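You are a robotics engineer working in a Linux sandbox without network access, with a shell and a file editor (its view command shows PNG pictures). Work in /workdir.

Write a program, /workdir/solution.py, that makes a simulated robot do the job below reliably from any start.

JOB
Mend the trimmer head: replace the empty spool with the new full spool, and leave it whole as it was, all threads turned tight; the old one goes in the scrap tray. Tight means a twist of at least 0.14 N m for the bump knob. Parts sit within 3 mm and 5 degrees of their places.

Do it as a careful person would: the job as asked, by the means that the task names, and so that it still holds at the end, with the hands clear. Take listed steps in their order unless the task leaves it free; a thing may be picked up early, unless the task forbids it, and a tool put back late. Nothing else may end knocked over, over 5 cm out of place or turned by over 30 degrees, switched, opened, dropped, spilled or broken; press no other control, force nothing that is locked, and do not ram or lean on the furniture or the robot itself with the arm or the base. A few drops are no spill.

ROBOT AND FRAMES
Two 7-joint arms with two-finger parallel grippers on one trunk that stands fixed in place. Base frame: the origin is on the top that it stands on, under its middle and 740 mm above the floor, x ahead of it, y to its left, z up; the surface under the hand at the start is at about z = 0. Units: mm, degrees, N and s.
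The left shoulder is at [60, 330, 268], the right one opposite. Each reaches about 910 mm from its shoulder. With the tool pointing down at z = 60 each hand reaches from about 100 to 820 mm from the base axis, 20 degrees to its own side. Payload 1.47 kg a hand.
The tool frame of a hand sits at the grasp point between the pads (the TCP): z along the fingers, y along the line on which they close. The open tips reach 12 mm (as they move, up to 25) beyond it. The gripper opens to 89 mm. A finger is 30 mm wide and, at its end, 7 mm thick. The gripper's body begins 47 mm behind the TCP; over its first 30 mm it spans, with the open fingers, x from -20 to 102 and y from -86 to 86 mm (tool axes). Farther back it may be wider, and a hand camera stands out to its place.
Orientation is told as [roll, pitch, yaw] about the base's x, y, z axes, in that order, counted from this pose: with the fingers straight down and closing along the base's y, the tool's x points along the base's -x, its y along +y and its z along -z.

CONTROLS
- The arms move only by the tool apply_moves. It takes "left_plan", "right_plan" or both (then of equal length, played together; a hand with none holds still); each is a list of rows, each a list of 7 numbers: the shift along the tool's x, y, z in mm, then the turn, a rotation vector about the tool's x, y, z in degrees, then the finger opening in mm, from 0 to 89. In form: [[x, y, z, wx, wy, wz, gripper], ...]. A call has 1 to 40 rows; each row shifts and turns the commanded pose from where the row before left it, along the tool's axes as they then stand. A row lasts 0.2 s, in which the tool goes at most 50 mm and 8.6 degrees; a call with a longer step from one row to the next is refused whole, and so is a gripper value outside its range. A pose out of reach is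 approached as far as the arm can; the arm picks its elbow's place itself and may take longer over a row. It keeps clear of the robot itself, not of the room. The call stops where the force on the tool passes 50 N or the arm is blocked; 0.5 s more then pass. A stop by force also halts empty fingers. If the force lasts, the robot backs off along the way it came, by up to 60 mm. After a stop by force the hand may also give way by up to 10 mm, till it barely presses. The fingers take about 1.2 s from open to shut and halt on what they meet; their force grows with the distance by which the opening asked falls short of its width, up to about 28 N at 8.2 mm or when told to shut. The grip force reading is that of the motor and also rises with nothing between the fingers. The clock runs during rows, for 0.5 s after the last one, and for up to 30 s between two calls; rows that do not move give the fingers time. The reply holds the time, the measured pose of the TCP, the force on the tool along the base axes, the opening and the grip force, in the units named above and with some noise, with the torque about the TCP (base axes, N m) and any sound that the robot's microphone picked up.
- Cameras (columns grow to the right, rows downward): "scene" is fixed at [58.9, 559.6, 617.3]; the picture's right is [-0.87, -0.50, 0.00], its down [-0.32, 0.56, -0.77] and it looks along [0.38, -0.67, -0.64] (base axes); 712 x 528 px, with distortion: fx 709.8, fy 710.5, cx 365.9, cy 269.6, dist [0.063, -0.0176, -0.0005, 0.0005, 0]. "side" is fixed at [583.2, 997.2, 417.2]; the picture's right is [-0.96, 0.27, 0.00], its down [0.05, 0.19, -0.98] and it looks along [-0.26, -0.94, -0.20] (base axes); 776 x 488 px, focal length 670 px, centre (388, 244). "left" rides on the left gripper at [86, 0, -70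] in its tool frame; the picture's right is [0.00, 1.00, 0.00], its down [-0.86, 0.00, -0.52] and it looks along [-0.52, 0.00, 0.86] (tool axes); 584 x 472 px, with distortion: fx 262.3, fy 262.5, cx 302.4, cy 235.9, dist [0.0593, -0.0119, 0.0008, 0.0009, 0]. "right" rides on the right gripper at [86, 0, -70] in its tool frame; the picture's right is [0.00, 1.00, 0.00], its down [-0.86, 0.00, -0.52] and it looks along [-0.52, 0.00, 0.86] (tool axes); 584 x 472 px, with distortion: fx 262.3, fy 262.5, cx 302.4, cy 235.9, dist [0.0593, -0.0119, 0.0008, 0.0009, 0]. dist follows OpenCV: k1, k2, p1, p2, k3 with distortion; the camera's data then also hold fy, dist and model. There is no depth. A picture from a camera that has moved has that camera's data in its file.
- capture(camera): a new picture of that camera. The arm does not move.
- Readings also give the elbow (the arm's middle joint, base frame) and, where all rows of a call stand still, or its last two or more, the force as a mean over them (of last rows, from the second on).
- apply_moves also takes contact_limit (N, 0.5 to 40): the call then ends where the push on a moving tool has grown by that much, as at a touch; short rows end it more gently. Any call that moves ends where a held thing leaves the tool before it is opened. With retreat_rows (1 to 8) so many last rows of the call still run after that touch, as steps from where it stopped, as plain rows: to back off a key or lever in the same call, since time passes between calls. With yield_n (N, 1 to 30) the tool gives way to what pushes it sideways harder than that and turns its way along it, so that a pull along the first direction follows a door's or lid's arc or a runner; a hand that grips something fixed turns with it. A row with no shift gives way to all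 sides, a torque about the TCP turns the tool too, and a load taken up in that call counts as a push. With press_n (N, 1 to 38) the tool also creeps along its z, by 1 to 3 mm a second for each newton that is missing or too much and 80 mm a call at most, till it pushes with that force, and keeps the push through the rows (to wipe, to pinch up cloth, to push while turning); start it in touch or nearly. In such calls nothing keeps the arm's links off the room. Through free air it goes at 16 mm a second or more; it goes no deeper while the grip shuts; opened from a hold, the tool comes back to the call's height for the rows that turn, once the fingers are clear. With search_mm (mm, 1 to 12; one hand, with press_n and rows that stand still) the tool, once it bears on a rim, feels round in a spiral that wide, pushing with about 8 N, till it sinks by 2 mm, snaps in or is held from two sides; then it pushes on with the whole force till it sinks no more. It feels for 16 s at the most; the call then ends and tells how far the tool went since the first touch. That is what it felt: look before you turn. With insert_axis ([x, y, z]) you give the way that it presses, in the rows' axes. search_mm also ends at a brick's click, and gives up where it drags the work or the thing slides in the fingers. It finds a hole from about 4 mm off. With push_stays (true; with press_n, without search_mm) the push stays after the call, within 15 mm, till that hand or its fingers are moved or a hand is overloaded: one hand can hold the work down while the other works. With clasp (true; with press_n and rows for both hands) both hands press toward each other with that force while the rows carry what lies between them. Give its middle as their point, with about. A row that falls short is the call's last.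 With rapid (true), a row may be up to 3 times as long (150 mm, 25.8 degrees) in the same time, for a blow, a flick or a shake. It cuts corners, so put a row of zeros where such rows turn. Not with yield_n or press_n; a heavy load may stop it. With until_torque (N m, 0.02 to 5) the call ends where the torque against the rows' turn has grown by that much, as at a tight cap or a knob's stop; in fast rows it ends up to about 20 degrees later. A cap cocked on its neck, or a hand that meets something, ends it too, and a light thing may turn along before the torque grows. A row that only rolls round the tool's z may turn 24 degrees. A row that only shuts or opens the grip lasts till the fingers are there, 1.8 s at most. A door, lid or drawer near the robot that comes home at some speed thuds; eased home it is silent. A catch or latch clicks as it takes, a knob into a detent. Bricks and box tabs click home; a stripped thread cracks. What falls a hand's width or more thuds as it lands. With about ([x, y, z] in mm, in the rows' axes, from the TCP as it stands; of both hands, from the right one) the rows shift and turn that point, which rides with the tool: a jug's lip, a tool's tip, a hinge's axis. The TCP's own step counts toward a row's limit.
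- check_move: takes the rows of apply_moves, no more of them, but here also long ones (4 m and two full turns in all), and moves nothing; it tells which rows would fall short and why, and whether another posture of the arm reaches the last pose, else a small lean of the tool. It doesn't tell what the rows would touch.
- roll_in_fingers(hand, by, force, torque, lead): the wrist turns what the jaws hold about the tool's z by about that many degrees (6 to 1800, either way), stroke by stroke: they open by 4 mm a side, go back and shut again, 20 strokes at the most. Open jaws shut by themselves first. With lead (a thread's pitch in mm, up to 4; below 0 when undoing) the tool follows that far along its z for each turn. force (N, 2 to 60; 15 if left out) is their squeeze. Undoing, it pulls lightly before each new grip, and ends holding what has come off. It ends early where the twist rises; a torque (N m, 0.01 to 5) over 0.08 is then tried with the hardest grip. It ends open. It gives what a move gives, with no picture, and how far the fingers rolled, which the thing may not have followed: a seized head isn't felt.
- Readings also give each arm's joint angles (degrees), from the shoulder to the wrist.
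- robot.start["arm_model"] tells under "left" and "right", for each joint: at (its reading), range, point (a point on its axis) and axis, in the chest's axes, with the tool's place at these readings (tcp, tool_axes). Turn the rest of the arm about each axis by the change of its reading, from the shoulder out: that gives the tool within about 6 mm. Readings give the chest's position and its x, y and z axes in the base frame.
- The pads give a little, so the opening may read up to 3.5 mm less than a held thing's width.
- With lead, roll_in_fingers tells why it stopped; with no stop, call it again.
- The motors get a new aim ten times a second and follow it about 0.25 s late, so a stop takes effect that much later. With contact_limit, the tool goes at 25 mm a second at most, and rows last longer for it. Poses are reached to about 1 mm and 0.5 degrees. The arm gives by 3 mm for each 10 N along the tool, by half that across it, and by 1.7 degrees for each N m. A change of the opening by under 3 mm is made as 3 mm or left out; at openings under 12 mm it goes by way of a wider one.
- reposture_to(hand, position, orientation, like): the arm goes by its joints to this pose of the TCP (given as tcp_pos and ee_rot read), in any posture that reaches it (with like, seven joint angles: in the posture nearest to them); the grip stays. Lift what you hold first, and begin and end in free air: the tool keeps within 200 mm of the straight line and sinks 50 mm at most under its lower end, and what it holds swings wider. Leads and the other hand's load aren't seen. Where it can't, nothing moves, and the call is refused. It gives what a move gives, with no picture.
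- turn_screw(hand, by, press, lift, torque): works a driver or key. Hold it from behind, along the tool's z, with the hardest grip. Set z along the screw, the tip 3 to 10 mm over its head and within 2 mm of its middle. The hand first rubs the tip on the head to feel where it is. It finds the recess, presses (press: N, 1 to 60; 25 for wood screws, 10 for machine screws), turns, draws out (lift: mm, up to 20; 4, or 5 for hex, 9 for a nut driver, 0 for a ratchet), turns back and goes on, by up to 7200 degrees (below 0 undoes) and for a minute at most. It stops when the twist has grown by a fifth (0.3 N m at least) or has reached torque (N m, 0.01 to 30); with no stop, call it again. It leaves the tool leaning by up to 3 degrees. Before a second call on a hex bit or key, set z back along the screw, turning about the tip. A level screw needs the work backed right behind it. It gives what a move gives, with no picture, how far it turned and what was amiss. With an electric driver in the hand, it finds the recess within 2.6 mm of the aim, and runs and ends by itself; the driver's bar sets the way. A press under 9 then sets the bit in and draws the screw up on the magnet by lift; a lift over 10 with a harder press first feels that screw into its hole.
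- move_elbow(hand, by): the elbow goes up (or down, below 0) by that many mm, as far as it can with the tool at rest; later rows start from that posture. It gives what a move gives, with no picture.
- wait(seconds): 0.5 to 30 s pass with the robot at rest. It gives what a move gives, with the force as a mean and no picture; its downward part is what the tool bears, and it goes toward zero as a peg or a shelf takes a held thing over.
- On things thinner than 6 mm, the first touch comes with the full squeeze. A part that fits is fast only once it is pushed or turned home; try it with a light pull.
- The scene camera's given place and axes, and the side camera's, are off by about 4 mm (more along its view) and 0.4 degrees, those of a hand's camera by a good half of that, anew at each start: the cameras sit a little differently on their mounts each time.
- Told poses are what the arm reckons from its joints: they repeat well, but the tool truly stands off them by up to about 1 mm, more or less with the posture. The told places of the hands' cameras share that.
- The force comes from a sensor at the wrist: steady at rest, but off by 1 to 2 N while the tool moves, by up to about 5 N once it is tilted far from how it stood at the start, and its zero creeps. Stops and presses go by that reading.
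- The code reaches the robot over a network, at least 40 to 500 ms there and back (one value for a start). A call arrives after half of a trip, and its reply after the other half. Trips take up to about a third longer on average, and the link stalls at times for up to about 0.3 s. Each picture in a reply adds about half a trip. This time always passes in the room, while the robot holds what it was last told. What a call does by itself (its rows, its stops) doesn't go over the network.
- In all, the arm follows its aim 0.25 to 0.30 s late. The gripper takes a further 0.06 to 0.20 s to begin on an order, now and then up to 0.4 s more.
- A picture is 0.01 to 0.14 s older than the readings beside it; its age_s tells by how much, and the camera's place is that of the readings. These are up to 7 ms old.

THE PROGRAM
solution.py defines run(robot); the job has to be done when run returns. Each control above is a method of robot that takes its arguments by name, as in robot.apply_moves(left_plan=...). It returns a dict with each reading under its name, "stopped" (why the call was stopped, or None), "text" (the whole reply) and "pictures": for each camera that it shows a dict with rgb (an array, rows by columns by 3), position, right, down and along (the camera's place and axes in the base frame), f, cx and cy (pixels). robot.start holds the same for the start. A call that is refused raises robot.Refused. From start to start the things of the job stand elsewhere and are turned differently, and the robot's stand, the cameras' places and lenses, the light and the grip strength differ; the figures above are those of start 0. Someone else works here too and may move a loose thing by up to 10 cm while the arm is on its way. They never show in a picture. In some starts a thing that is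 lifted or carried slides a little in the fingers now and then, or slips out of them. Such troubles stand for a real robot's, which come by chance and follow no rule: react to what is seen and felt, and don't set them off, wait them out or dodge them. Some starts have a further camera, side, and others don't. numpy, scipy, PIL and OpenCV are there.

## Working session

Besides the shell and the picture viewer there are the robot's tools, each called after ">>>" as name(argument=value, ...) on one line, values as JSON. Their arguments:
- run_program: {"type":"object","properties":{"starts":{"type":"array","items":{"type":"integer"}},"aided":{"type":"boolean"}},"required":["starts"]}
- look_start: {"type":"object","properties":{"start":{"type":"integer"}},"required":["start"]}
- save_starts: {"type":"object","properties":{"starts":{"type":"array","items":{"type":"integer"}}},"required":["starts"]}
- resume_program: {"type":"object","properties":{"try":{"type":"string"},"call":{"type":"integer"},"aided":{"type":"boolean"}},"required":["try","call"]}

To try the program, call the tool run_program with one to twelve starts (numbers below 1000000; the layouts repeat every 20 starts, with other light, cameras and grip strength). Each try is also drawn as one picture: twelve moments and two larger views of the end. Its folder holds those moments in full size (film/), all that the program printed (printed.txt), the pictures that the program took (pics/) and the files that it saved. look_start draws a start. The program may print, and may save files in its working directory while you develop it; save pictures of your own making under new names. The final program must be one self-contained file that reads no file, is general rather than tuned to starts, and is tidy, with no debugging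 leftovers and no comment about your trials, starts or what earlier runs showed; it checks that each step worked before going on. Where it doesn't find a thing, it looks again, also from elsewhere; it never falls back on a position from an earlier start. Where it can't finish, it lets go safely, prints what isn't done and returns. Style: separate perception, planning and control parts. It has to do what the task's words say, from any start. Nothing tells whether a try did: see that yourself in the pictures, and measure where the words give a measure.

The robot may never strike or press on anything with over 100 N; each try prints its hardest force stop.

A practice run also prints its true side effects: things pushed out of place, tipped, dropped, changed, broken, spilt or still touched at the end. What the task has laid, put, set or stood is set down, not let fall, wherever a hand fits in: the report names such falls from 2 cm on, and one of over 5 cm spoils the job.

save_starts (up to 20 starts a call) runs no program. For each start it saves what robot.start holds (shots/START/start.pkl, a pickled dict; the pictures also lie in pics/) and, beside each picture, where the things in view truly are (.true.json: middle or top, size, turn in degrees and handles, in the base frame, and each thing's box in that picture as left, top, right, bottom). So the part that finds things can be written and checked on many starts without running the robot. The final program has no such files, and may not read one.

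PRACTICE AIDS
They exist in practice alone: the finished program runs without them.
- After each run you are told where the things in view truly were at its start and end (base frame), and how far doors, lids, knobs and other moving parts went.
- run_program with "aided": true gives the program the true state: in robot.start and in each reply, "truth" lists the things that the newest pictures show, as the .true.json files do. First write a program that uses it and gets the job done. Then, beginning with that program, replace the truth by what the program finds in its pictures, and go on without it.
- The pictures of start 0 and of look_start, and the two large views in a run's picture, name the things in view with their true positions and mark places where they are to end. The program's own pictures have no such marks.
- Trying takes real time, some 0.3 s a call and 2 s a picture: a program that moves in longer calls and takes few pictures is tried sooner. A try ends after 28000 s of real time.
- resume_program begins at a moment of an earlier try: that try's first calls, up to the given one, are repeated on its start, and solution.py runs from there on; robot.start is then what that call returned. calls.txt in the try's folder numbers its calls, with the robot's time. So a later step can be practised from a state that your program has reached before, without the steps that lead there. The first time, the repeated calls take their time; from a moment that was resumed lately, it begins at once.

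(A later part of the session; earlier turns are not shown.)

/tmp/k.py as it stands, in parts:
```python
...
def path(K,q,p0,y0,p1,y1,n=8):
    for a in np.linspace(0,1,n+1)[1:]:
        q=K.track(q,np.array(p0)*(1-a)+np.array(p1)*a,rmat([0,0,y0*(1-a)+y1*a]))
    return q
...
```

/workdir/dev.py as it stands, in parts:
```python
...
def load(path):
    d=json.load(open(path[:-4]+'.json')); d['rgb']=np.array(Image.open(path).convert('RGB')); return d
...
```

>>> run_program(starts=[512,513,514,515,516,517,518,519,7342,15629,88215,640012])

```text
start 512: the program ran to its end; ended at 565 s after 341 calls; force stops 0; side effects: none; picture: runs/046_start512/film.png
truly, at the start (base frame, mm): full spool middle [86.0, 112.0, 26.0], turned 140.0 degrees; spool cover middle [258.0, -100.0, 81.0], turned -90.0 degrees; bump knob middle [258.0, -100.0, 108.0], turned -90.0 degrees; scrap top [318.0, -300.0, 4.0], turned -90.0 degrees; trimmer head leaflet middle [531.0, -178.0, 133.0], turned -87.0 degrees; scrap tray middle [318.0, -300.0, 16.0], turned -90.0 degrees; air filter pod middle [354.0, 285.0, 28.0], turned -90.0 degrees; carburetor middle [272.0, 279.0, 32.0], turned -90.0 degrees
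truly, at the end (base frame, mm): full spool middle [259.0, -100.0, 70.0], turned 65.0 degrees; spool cover middle [258.0, -100.0, 81.0], turned -97.0 degrees; bump knob middle [258.0, -100.0, 108.0], turned 83.0 degrees; empty spool middle [321.0, -294.0, 30.0], turned -130.0 degrees; scrap top [318.0, -300.0, 4.0], turned -90.0 degrees; trimmer head leaflet middle [531.0, -178.0, 133.0], turned -87.0 degrees; scrap tray middle [318.0, -300.0, 16.0], turned -90.0 degrees; engine leaflet middle [567.0, 560.0, 133.0], turned -90.0 degrees; reed block middle [354.0, 367.0, 28.0], turned -90.0 degrees; finned head middle [393.0, 485.0, 12.0], turned 0.0 degrees; small spark plug middle [270.0, 371.0, 39.0], turned -90.0 degrees
The spool is changed and the knob is tight.

start 513: the program ran to its end; ended at 524 s after 321 calls; force stops 0; side effects: none; picture: runs/046_start513/film.png
truly, at the start (base frame, mm): full spool middle [273.0, 77.0, 26.0], turned 139.0 degrees; spool cover middle [308.0, -150.0, 81.0], turned -90.0 degrees; bump knob middle [308.0, -150.0, 108.0], turned -90.0 degrees; scrap top [368.0, -350.0, 4.0], turned -90.0 degrees; scrap tray middle [368.0, -350.0, 16.0], turned -90.0 degrees; trimmer head leaflet middle [603.0, -173.0, 133.0], turned -91.0 degrees
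truly, at the end (base frame, mm): full spool middle [308.0, -150.0, 70.0], turned 139.0 degrees; spool cover middle [308.0, -150.0, 81.0], turned -90.0 degrees; bump knob middle [308.0, -150.0, 108.0], turned 79.0 degrees; empty spool middle [369.0, -348.0, 30.0], turned -130.0 degrees; scrap top [368.0, -350.0, 4.0], turned -90.0 degrees; trimmer head leaflet middle [603.0, -173.0, 133.0], turned -91.0 degrees; scrap tray middle [368.0, -350.0, 16.0], turned -90.0 degrees; engine leaflet middle [617.0, 510.0, 133.0], turned -90.0 degrees; cylinder barrel middle [443.0, 575.0, 27.0], turned 180.0 degrees; finned head middle [443.0, 435.0, 12.0], turned 0.0 degrees
The spool is changed and the knob is tight.

start 514: the program ran to its end; ended at 585 s after 334 calls; force stops 0; side effects: none; picture: runs/046_start514/film.png
truly, at the start (base frame, mm): full spool middle [174.0, 155.0, 26.0], turned 158.0 degrees; spool cover middle [258.0, -50.0, 81.0], turned -90.0 degrees; bump knob middle [258.0, -50.0, 108.0], turned -90.0 degrees; scrap top [318.0, -250.0, 4.0], turned -90.0 degrees; trimmer head leaflet middle [529.0, 6.0, 133.0], turned -92.0 degrees; scrap tray middle [318.0, -250.0, 16.0], turned -90.0 degrees; air filter pod middle [354.0, 335.0, 28.0], turned -90.0 degrees; carburetor middle [272.0, 329.0, 32.0], turned -90.0 degrees
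truly, at the end (base frame, mm): full spool middle [259.0, -49.0, 70.0], turned 158.0 degrees; spool cover middle [258.0, -50.0, 81.0], turned -90.0 degrees; bump knob middle [258.0, -50.0, 108.0], turned -20.0 degrees; empty spool middle [318.0, -241.0, 30.0], turned -130.0 degrees; scrap top [318.0, -250.0, 4.0], turned -90.0 degrees; trimmer head leaflet middle [529.0, 6.0, 133.0], turned -92.0 degrees; scrap tray middle [318.0, -250.0, 16.0], turned -90.0 degrees; engine leaflet middle [566.0, 610.0, 133.0], turned -90.0 degrees; reed block middle [354.0, 417.0, 28.0], turned -90.0 degrees; small spark plug middle [270.0, 421.0, 39.0], turned -90.0 degrees; finned head middle [393.0, 535.0, 12.0], turned 0.0 degrees; plug cap middle [270.0, 377.0, 30.0], turned -90.0 degrees
The spool is changed and the knob is tight.

start 515: the program ran to its end; ended at 547 s after 367 calls; force stops 0; side effects: none; picture: runs/046_start515/film.png
truly, at the start (base frame, mm): full spool middle [251.0, 90.0, 26.0], turned 24.0 degrees; spool cover middle [208.0, -100.0, 81.0], turned -90.0 degrees; bump knob middle [208.0, -100.0, 108.0], turned -90.0 degrees; scrap top [268.0, -300.0, 4.0], turned -90.0 degrees; trimmer head leaflet middle [494.0, -153.0, 133.0], turned -96.0 degrees; scrap tray middle [268.0, -300.0, 16.0], turned -90.0 degrees
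truly, at the end (base frame, mm): full spool middle [208.0, -100.0, 70.0], turned 24.0 degrees; spool cover middle [208.0, -100.0, 81.0], turned -108.0 degrees; bump knob middle [208.0, -100.0, 108.0], turned 84.0 degrees; empty spool middle [282.0, -292.0, 30.0], turned -130.0 degrees; scrap top [268.0, -300.0, 4.0], turned -90.0 degrees; trimmer head leaflet middle [494.0, -153.0, 133.0], turned -96.0 degrees; scrap tray middle [268.0, -300.0, 16.0], turned -90.0 degrees; engine leaflet middle [517.0, 560.0, 133.0], turned -90.0 degrees; finned head middle [343.0, 485.0, 12.0], turned 0.0 degrees; cylinder barrel middle [343.0, 625.0, 27.0], turned 180.0 degrees; reed block middle [304.0, 367.0, 28.0], turned -90.0 degrees
The spool is changed and the knob is tight.

start 516: the program ran to its end; ended at 477 s after 342 calls; force stops 0; side effects: none; picture: runs/046_start516/film.png
truly, at the start (base frame, mm): full spool middle [366.0, -6.0, 26.0], turned -95.0 degrees; spool cover middle [258.0, -50.0, 81.0], turned -90.0 degrees; bump knob middle [258.0, -50.0, 108.0], turned -90.0 degrees; scrap top [318.0, -250.0, 4.0], turned -90.0 degrees; trimmer head leaflet middle [547.0, 20.0, 133.0], turned -83.0 degrees; scrap tray middle [318.0, -250.0, 16.0], turned -90.0 degrees; air filter pod middle [354.0, 335.0, 28.0], turned -90.0 degrees; carburetor middle [272.0, 329.0, 32.0], turned -90.0 degrees; cap nut middle [222.0, 321.0, 20.0], turned -90.0 degrees; plug cap middle [270.0, 377.0, 30.0], turned -90.0 degrees; cap nut middle [222.0, 357.0, 20.0], turned -90.0 degrees; reed block middle [354.0, 417.0, 28.0], turned -90.0 degrees
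truly, at the end (base frame, mm): full spool middle [259.0, -49.0, 70.0], turned -5.0 degrees; spool cover middle [258.0, -50.0, 81.0], turned -90.0 degrees; bump knob middle [258.0, -50.0, 108.0], turned 68.0 degrees; empty spool middle [314.0, -242.0, 30.0], turned -130.0 degrees; scrap top [318.0, -250.0, 4.0], turned -90.0 degrees; trimmer head leaflet middle [547.0, 20.0, 133.0], turned -83.0 degrees; scrap tray middle [318.0, -250.0, 16.0], turned -90.0 degrees; engine leaflet middle [566.0, 610.0, 133.0], turned -90.0 degrees; reed block middle [354.0, 417.0, 28.0], turned -90.0 degrees; small spark plug middle [270.0, 421.0, 39.0], turned -90.0 degrees; finned head middle [393.0, 535.0, 12.0], turned 0.0 degrees; plug cap middle [270.0, 377.0, 30.0], turned -90.0 degrees
The spool is changed and the knob is tight.

start 517: the program ran to its end; ended at 591 s after 338 calls; force stops 0; side effects: none; picture: runs/046_start517/film.png
truly, at the start (base frame, mm): full spool middle [301.0, 81.0, 26.0], turned -113.0 degrees; spool cover middle [258.0, -50.0, 81.0], turned -90.0 degrees; bump knob middle [258.0, -50.0, 108.0], turned -90.0 degrees; scrap top [318.0, -250.0, 4.0], turned -90.0 degrees; trimmer head leaflet middle [509.0, 17.0, 133.0], turned -92.0 degrees; scrap tray middle [318.0, -250.0, 16.0], turned -90.0 degrees; air filter pod middle [354.0, 335.0, 28.0], turned -90.0 degrees; carburetor middle [272.0, 329.0, 32.0], turned -90.0 degrees; cap nut middle [222.0, 321.0, 20.0], turned -90.0 degrees; plug cap middle [270.0, 377.0, 30.0], turned -90.0 degrees; cap nut middle [222.0, 357.0, 20.0], turned -90.0 degrees; reed block middle [354.0, 417.0, 28.0], turned -90.0 degrees
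truly, at the end (base frame, mm): full spool middle [258.0, -50.0, 70.0], turned -68.0 degrees; spool cover middle [258.0, -50.0, 81.0], turned -90.0 degrees; bump knob middle [258.0, -50.0, 108.0], turned 48.0 degrees; empty spool middle [323.0, -244.0, 30.0], turned -130.0 degrees; scrap top [318.0, -250.0, 4.0], turned -90.0 degrees; trimmer head leaflet middle [509.0, 17.0, 133.0], turned -92.0 degrees; scrap tray middle [318.0, -250.0, 16.0], turned -90.0 degrees; engine leaflet middle [566.0, 610.0, 133.0], turned -90.0 degrees; reed block middle [354.0, 417.0, 28.0], turned -90.0 degrees; small spark plug middle [270.0, 421.0, 39.0], turned -90.0 degrees; finned head middle [393.0, 535.0, 12.0], turned 0.0 degrees; plug cap middle [270.0, 377.0, 30.0], turned -90.0 degrees
The spool is changed and the knob is tight.

start 518: the program ran to its end; ended at 571 s after 333 calls; force stops 0; side effects: none; picture: runs/046_start518/film.png
truly, at the start (base frame, mm): full spool middle [234.0, 145.0, 26.0], turned 69.0 degrees; spool cover middle [258.0, -50.0, 81.0], turned -90.0 degrees; bump knob middle [258.0, -50.0, 108.0], turned -90.0 degrees; scrap top [318.0, -250.0, 4.0], turned -90.0 degrees; trimmer head leaflet middle [528.0, 70.0, 133.0], turned -81.0 degrees; scrap tray middle [318.0, -250.0, 16.0], turned -90.0 degrees; air filter pod middle [354.0, 335.0, 28.0], turned -90.0 degrees; carburetor middle [272.0, 329.0, 32.0], turned -90.0 degrees; cap nut middle [222.0, 321.0, 20.0], turned -90.0 degrees; plug cap middle [270.0, 377.0, 30.0], turned -90.0 degrees; cap nut middle [222.0, 357.0, 20.0], turned -90.0 degrees; reed block middle [354.0, 417.0, 28.0], turned -90.0 degrees; small spark plug middle [270.0, 421.0, 39.0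], turned -90.0 degrees; cap nut middle [222.0, 393.0, 20.0], turned -90.0 degrees
truly, at the end (base frame, mm): full spool middle [258.0, -50.0, 70.0], turned 69.0 degrees; spool cover middle [258.0, -50.0, 81.0], turned -90.0 degrees; bump knob middle [258.0, -50.0, 108.0], turned 85.0 degrees; empty spool middle [316.0, -245.0, 30.0], turned -130.0 degrees; scrap top [318.0, -250.0, 4.0], turned -90.0 degrees; trimmer head leaflet middle [528.0, 70.0, 133.0], turned -81.0 degrees; scrap tray middle [318.0, -250.0, 16.0], turned -90.0 degrees; engine leaflet middle [566.0, 610.0, 133.0], turned -90.0 degrees; reed block middle [354.0, 417.0, 28.0], turned -90.0 degrees; small spark plug middle [270.0, 421.0, 39.0], turned -90.0 degrees; finned head middle [393.0, 535.0, 12.0], turned 0.0 degrees
The spool is changed and the knob is tight.

start 519: the program ran to its end; ended at 527 s after 330 calls; force stops 0; side effects: none; picture: runs/046_start519/film.png
truly, at the start (base frame, mm): full spool middle [170.0, 58.0, 26.0], turned -122.0 degrees; spool cover middle [308.0, -50.0, 81.0], turned -90.0 degrees; bump knob middle [308.0, -50.0, 108.0], turned -90.0 degrees; scrap top [368.0, -250.0, 4.0], turned -90.0 degrees; trimmer head leaflet middle [599.0, -29.0, 133.0], turned -85.0 degrees; scrap tray middle [368.0, -250.0, 16.0], turned -90.0 degrees; carburetor middle [322.0, 329.0, 32.0], turned -90.0 degrees; air filter pod middle [404.0, 335.0, 28.0], turned -90.0 degrees; cap nut middle [272.0, 321.0, 20.0], turned -90.0 degrees; plug cap middle [320.0, 377.0, 30.0], turned -90.0 degrees; cap nut middle [272.0, 357.0, 20.0], turned -90.0 degrees
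truly, at the end (base frame, mm): full spool middle [309.0, -50.0, 70.0], turned -122.0 degrees; spool cover middle [308.0, -50.0, 81.0], turned -90.0 degrees; bump knob middle [308.0, -50.0, 108.0], turned 83.0 degrees; empty spool middle [371.0, -250.0, 30.0], turned -130.0 degrees; scrap top [368.0, -250.0, 4.0], turned -90.0 degrees; trimmer head leaflet middle [599.0, -29.0, 133.0], turned -85.0 degrees; scrap tray middle [368.0, -250.0, 16.0], turned -90.0 degrees; small spark plug middle [320.0, 421.0, 39.0], turned -90.0 degrees; reed block middle [404.0, 417.0, 28.0], turned -90.0 degrees; plug cap middle [320.0, 377.0, 30.0], turned -90.0 degrees; engine leaflet middle [616.0, 610.0, 133.0], turned -90.0 degrees; finned head middle [443.0, 535.0, 12.0], turned 0.0 degrees; air filter pod middle [404.0, 335.0, 28.0], turned -90.0 degrees
The spool is changed and the knob is tight.

start 7342: the program ran to its end; ended at 539 s after 348 calls; force stops 0; side effects: none; picture: runs/046_start7342/film.png
truly, at the start (base frame, mm): full spool middle [169.0, 30.0, 26.0], turned 129.0 degrees; spool cover middle [208.0, -150.0, 81.0], turned -90.0 degrees; bump knob middle [208.0, -150.0, 108.0], turned -90.0 degrees; scrap top [268.0, -350.0, 4.0], turned -90.0 degrees; trimmer head leaflet middle [412.0, -28.0, 133.0], turned -85.0 degrees; scrap tray middle [268.0, -350.0, 16.0], turned -90.0 degrees
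truly, at the end (base frame, mm): full spool middle [209.0, -150.0, 70.0], turned 92.0 degrees; spool cover middle [208.0, -150.0, 81.0], turned -97.0 degrees; bump knob middle [208.0, -150.0, 108.0], turned 65.0 degrees; empty spool middle [289.0, -339.0, 30.0], turned -130.0 degrees; scrap top [268.0, -350.0, 4.0], turned -90.0 degrees; trimmer head leaflet middle [412.0, -28.0, 133.0], turned -85.0 degrees; scrap tray middle [268.0, -350.0, 16.0], turned -90.0 degrees; engine leaflet middle [517.0, 510.0, 133.0], turned -90.0 degrees; finned head middle [343.0, 435.0, 12.0], turned 0.0 degrees
The spool is changed and the knob is tight.

start 15629: the program ran to its end; ended at 616 s after 337 calls; force stops 0; side effects: none; picture: runs/046_start15629/film.png
truly, at the start (base frame, mm): full spool middle [166.0, 28.0, 26.0], turned 117.0 degrees; spool cover middle [308.0, -50.0, 81.0], turned -90.0 degrees; bump knob middle [308.0, -50.0, 108.0], turned -90.0 degrees; scrap top [368.0, -250.0, 4.0], turned -90.0 degrees; scrap tray middle [368.0, -250.0, 16.0], turned -90.0 degrees; trimmer head leaflet middle [566.0, -142.0, 133.0], turned -86.0 degrees; carburetor middle [322.0, 329.0, 32.0], turned -90.0 degrees; air filter pod middle [404.0, 335.0, 28.0], turned -90.0 degrees; cap nut middle [272.0, 321.0, 20.0], turned -90.0 degrees; plug cap middle [320.0, 377.0, 30.0], turned -90.0 degrees; cap nut middle [272.0, 357.0, 20.0], turned -90.0 degrees
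truly, at the end (base frame, mm): full spool middle [309.0, -50.0, 70.0], turned 115.0 degrees; spool cover middle [308.0, -50.0, 81.0], turned -90.0 degrees; bump knob middle [308.0, -50.0, 108.0], turned 84.0 degrees; empty spool middle [368.0, -246.0, 30.0], turned -130.0 degrees; scrap top [368.0, -250.0, 4.0], turned -90.0 degrees; trimmer head leaflet middle [566.0, -142.0, 133.0], turned -86.0 degrees; scrap tray middle [368.0, -250.0, 16.0], turned -90.0 degrees; small spark plug middle [320.0, 421.0, 39.0], turned -90.0 degrees; reed block middle [404.0, 417.0, 28.0], turned -90.0 degrees; plug cap middle [320.0, 377.0, 30.0], turned -90.0 degrees; engine leaflet middle [616.0, 610.0, 133.0], turned -90.0 degrees; finned head middle [443.0, 535.0, 12.0], turned 0.0 degrees; air filter pod middle [404.0, 335.0, 28.0], turned -90.0 degrees
The spool is changed and the knob is tight.

start 88215: the program ran to its end; ended at 624 s after 368 calls; force stops 0; side effects: none; picture: runs/046_start88215/film.png
truly, at the start (base frame, mm): full spool middle [251.0, 90.0, 26.0], turned 24.0 degrees; spool cover middle [208.0, -100.0, 81.0], turned -90.0 degrees; bump knob middle [208.0, -100.0, 108.0], turned -90.0 degrees; scrap top [268.0, -300.0, 4.0], turned -90.0 degrees; scrap tray middle [268.0, -300.0, 16.0], turned -90.0 degrees; trimmer head leaflet middle [494.0, -153.0, 133.0], turned -96.0 degrees
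truly, at the end (base frame, mm): full spool middle [209.0, -100.0, 70.0], turned 76.0 degrees; spool cover middle [208.0, -100.0, 81.0], turned -94.0 degrees; bump knob middle [208.0, -100.0, 108.0], turned 93.0 degrees; empty spool middle [286.0, -288.0, 30.0], turned -130.0 degrees; scrap top [268.0, -300.0, 4.0], turned -90.0 degrees; trimmer head leaflet middle [494.0, -153.0, 133.0], turned -96.0 degrees; scrap tray middle [268.0, -300.0, 16.0], turned -90.0 degrees; engine leaflet middle [516.0, 560.0, 133.0], turned -90.0 degrees; finned head middle [343.0, 485.0, 12.0], turned 0.0 degrees; cylinder barrel middle [343.0, 625.0, 27.0], turned -180.0 degrees; reed block middle [304.0, 367.0, 28.0], turned -90.0 degrees
The spool is changed and the knob is tight.

start 640012: the program ran to its end; ended at 500 s after 332 calls; force stops 0; side effects: none; picture: runs/046_start640012/film.png
truly, at the start (base frame, mm): full spool middle [86.0, 112.0, 26.0], turned 140.0 degrees; spool cover middle [258.0, -100.0, 81.0], turned -90.0 degrees; bump knob middle [258.0, -100.0, 108.0], turned -90.0 degrees; scrap top [318.0, -300.0, 4.0], turned -90.0 degrees; trimmer head leaflet middle [531.0, -178.0, 133.0], turned -87.0 degrees; scrap tray middle [318.0, -300.0, 16.0], turned -90.0 degrees; air filter pod middle [354.0, 285.0, 28.0], turned -90.0 degrees
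truly, at the end (base frame, mm): full spool middle [258.0, -100.0, 70.0], turned 65.0 degrees; spool cover middle [258.0, -100.0, 81.0], turned -91.0 degrees; bump knob middle [258.0, -100.0, 108.0], turned 83.0 degrees; empty spool middle [319.0, -294.0, 30.0], turned -130.0 degrees; scrap top [318.0, -300.0, 4.0], turned -90.0 degrees; trimmer head leaflet middle [531.0, -178.0, 133.0], turned -87.0 degrees; scrap tray middle [318.0, -300.0, 16.0], turned -90.0 degrees; engine leaflet middle [567.0, 560.0, 133.0], turned -90.0 degrees; reed block middle [354.0, 367.0, 28.0], turned -90.0 degrees; finned head middle [393.0, 485.0, 12.0], turned 0.0 degrees; small spark plug middle [270.0, 371.0, 39.0], turned -90.0 degrees
The spool is changed and the knob is tight.
```

View /workdir/runs/045_start502/film.png

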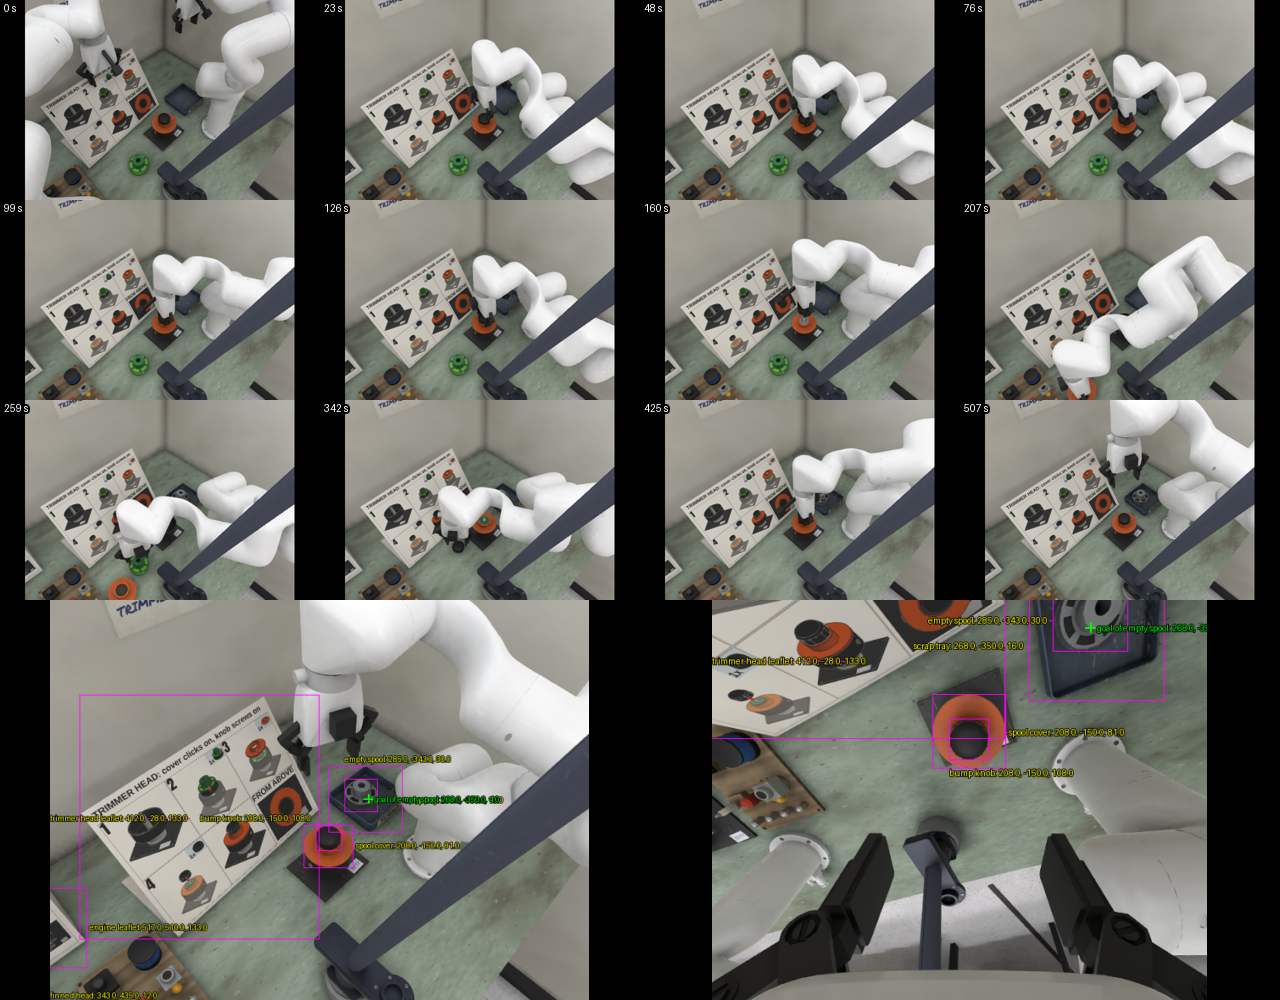

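```bash
cd /workdir && python3 - <<'EOF'
import glob,json,os
for d in sorted(glob.glob('runs/04[56]_*')):
    fs=sorted(glob.glob(d+'/pics/*_right.json'))[1:]
    z=[(os.path.basename(f)[:3],round(json.load(open(f))['position'][2])) for f in fs]
    aloft=[n for n,h in z if abs(h-320)<8]
    print(d[5:],len(z),'pictures; searches from aloft:',aloft)
EOF
md5sum solution.py runs/046_start515/solution.py; python3 - <<'EOF'
from PIL import Image, ImageDraw
import glob,os
fs=sorted(glob.glob('/workdir/runs/046_start515/pics/*_right.png'))[6:]
w,h=292,236
im=Image.new('RGB',(w*6,h*((len(fs)+5)//6)))
for i,f in enumerate(fs):
    t=Image.open(f).resize((w,h)); ImageDraw.Draw(t).text((3,3),os.path.basename(f)[:3],fill='yellow'); im.paste(t,((i%6)*w,(i//6)*h))
im.save('/workdir/v/c515.png')
EOF
```

```text
045_start500 25 pictures; searches from aloft: []
045_start501 23 pictures; searches from aloft: []
045_start502 23 pictures; searches from aloft: []
045_start503 24 pictures; searches from aloft: []
045_start504 23 pictures; searches from aloft: []
045_start505 23 pictures; searches from aloft: []
045_start506 23 pictures; searches from aloft: []
045_start507 23 pictures; searches from aloft: []
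045_start508 23 pictures; searches from aloft: []
045_start509 23 pictures; searches from aloft: []
045_start510 23 pictures; searches from aloft: []
045_start511 25 pictures; searches from aloft: []
046_start15629 24 pictures; searches from aloft: []
046_start512 24 pictures; searches from aloft: []
046_start513 23 pictures; searches from aloft: []
046_start514 23 pictures; searches from aloft: []
046_start515 27 pictures; searches from aloft: ['256', '259', '262']
046_start516 23 pictures; searches from aloft: []
046_start517 23 pictures; searches from aloft: []
046_start518 23 pictures; searches from aloft: []
046_start519 23 pictures; searches from aloft: []
046_start640012 23 pictures; searches from aloft: []
046_start7342 25 pictures; searches from aloft: []
046_start88215 29 pictures; searches from aloft: ['221', '225', '230']
27ea24d482f8b8fb2b29b40591808544  solution.py
27ea24d482f8b8fb2b29b40591808544  runs/046_start515/solution.py
```

View /workdir/v/c515.png

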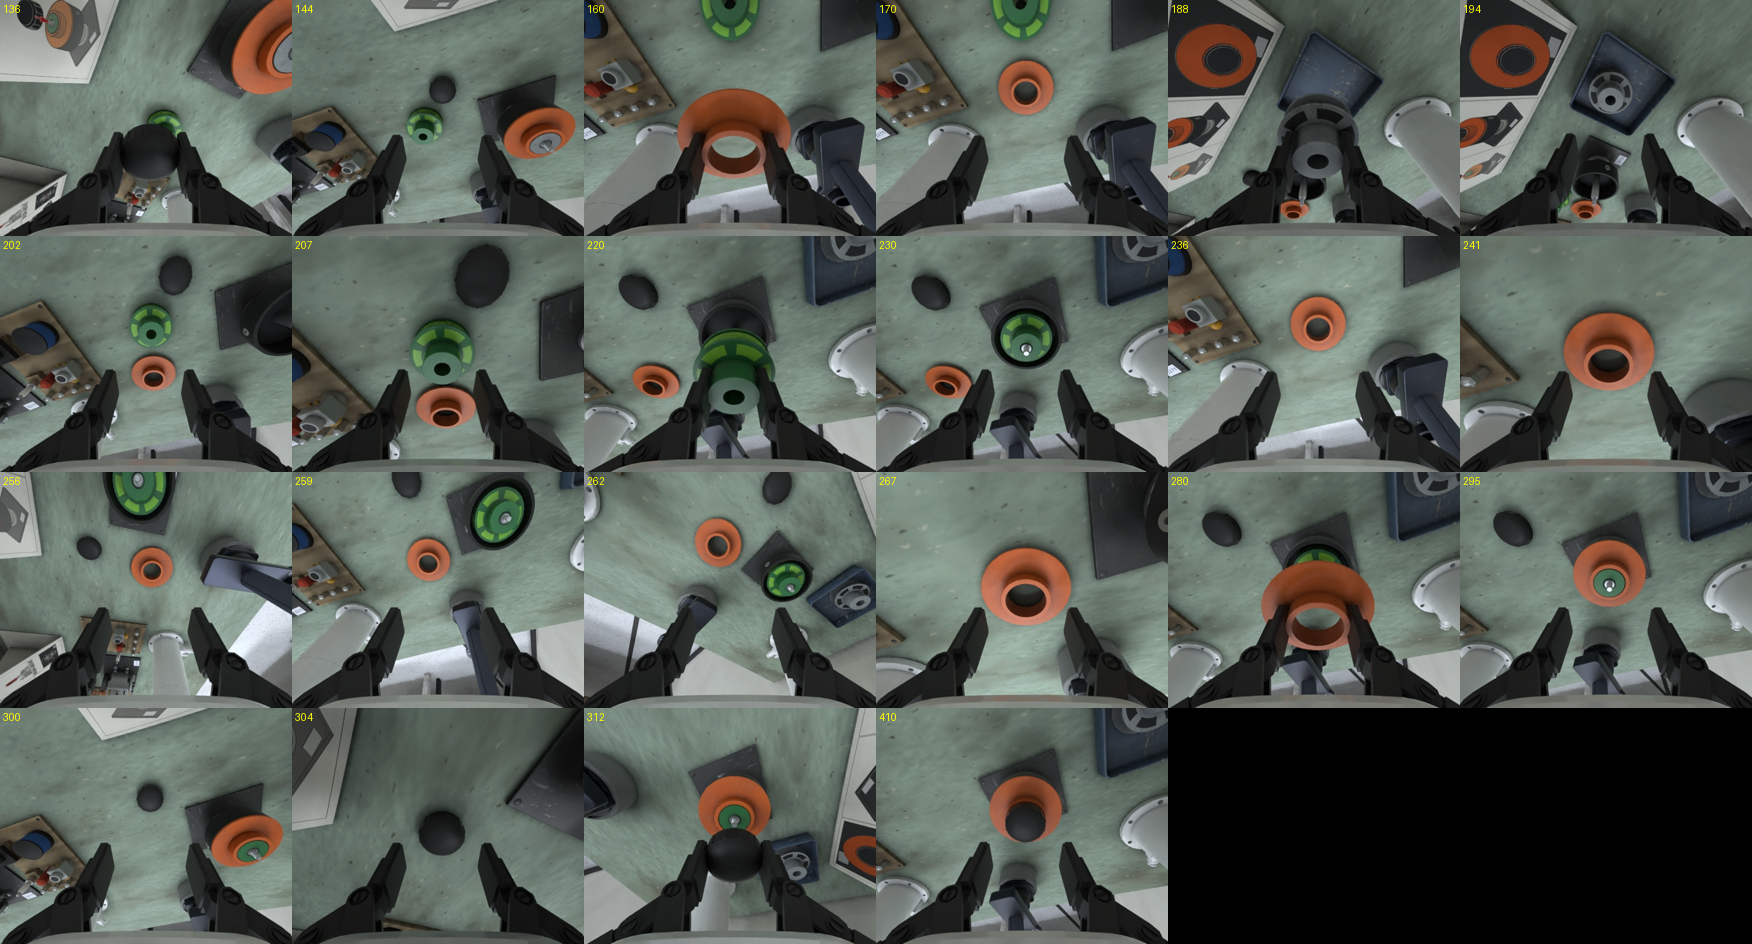

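```bash
cd /workdir && python3 - <<'EOF'
from PIL import Image, ImageDraw
import glob,os
fs=sorted(glob.glob('/workdir/runs/046_start88215/pics/*_right.png'))[11:23]
w,h=292,236
im=Image.new('RGB',(w*6,h*((len(fs)+5)//6)))
for i,f in enumerate(fs):
    t=Image.open(f).resize((w,h)); ImageDraw.Draw(t).text((3,3),os.path.basename(f)[:3],fill='yellow'); im.paste(t,((i%6)*w,(i//6)*h))
im.save('/workdir/v/c88215.png')
EOF
md5sum solution.py; tail -15 solution.py
```

```text
27ea24d482f8b8fb2b29b40591808544  solution.py
            hand.cross(hand.aim.at_height(330))


def run(robot):
    job = Job(robot)
    steps = job.steps()
    to_do = list(steps)
    try:
        for name, step in steps.items():
            step()
            to_do.remove(name)
        print("The spool is changed and the knob is tight.")
    except (GiveUp, robot.Refused) as trouble:
        print(f"Stopped: {trouble}. Not done: {'; '.join(to_do)}.")
    job.withdraw()
```

View /workdir/v/c88215.png

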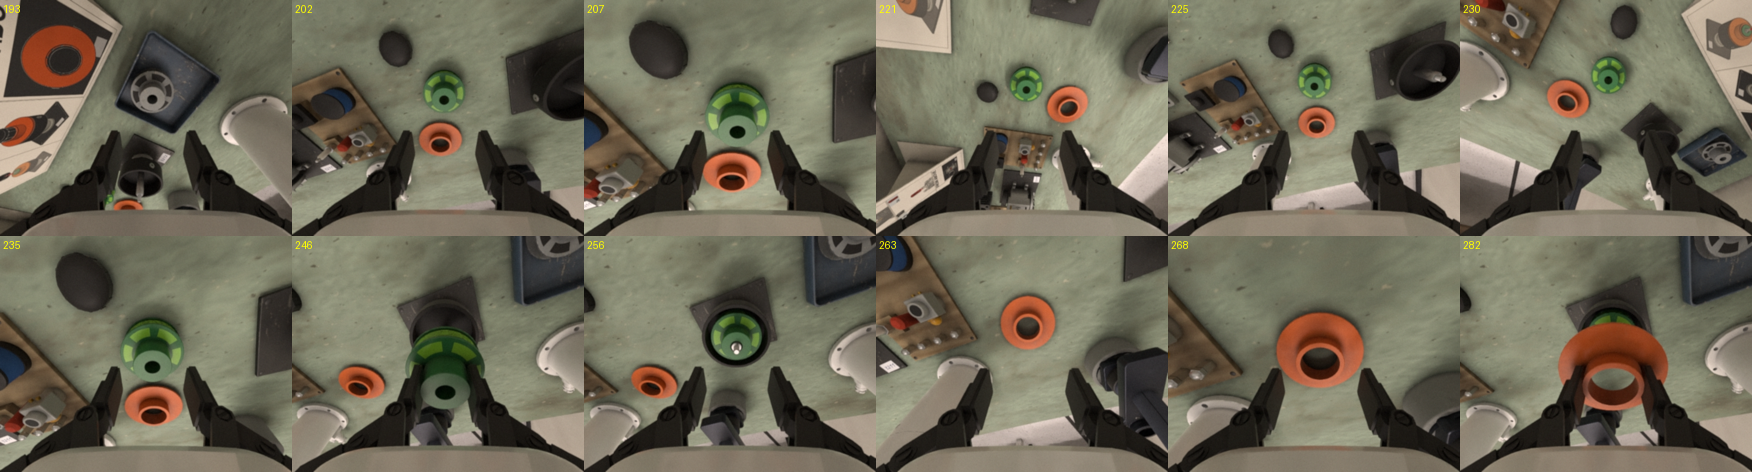

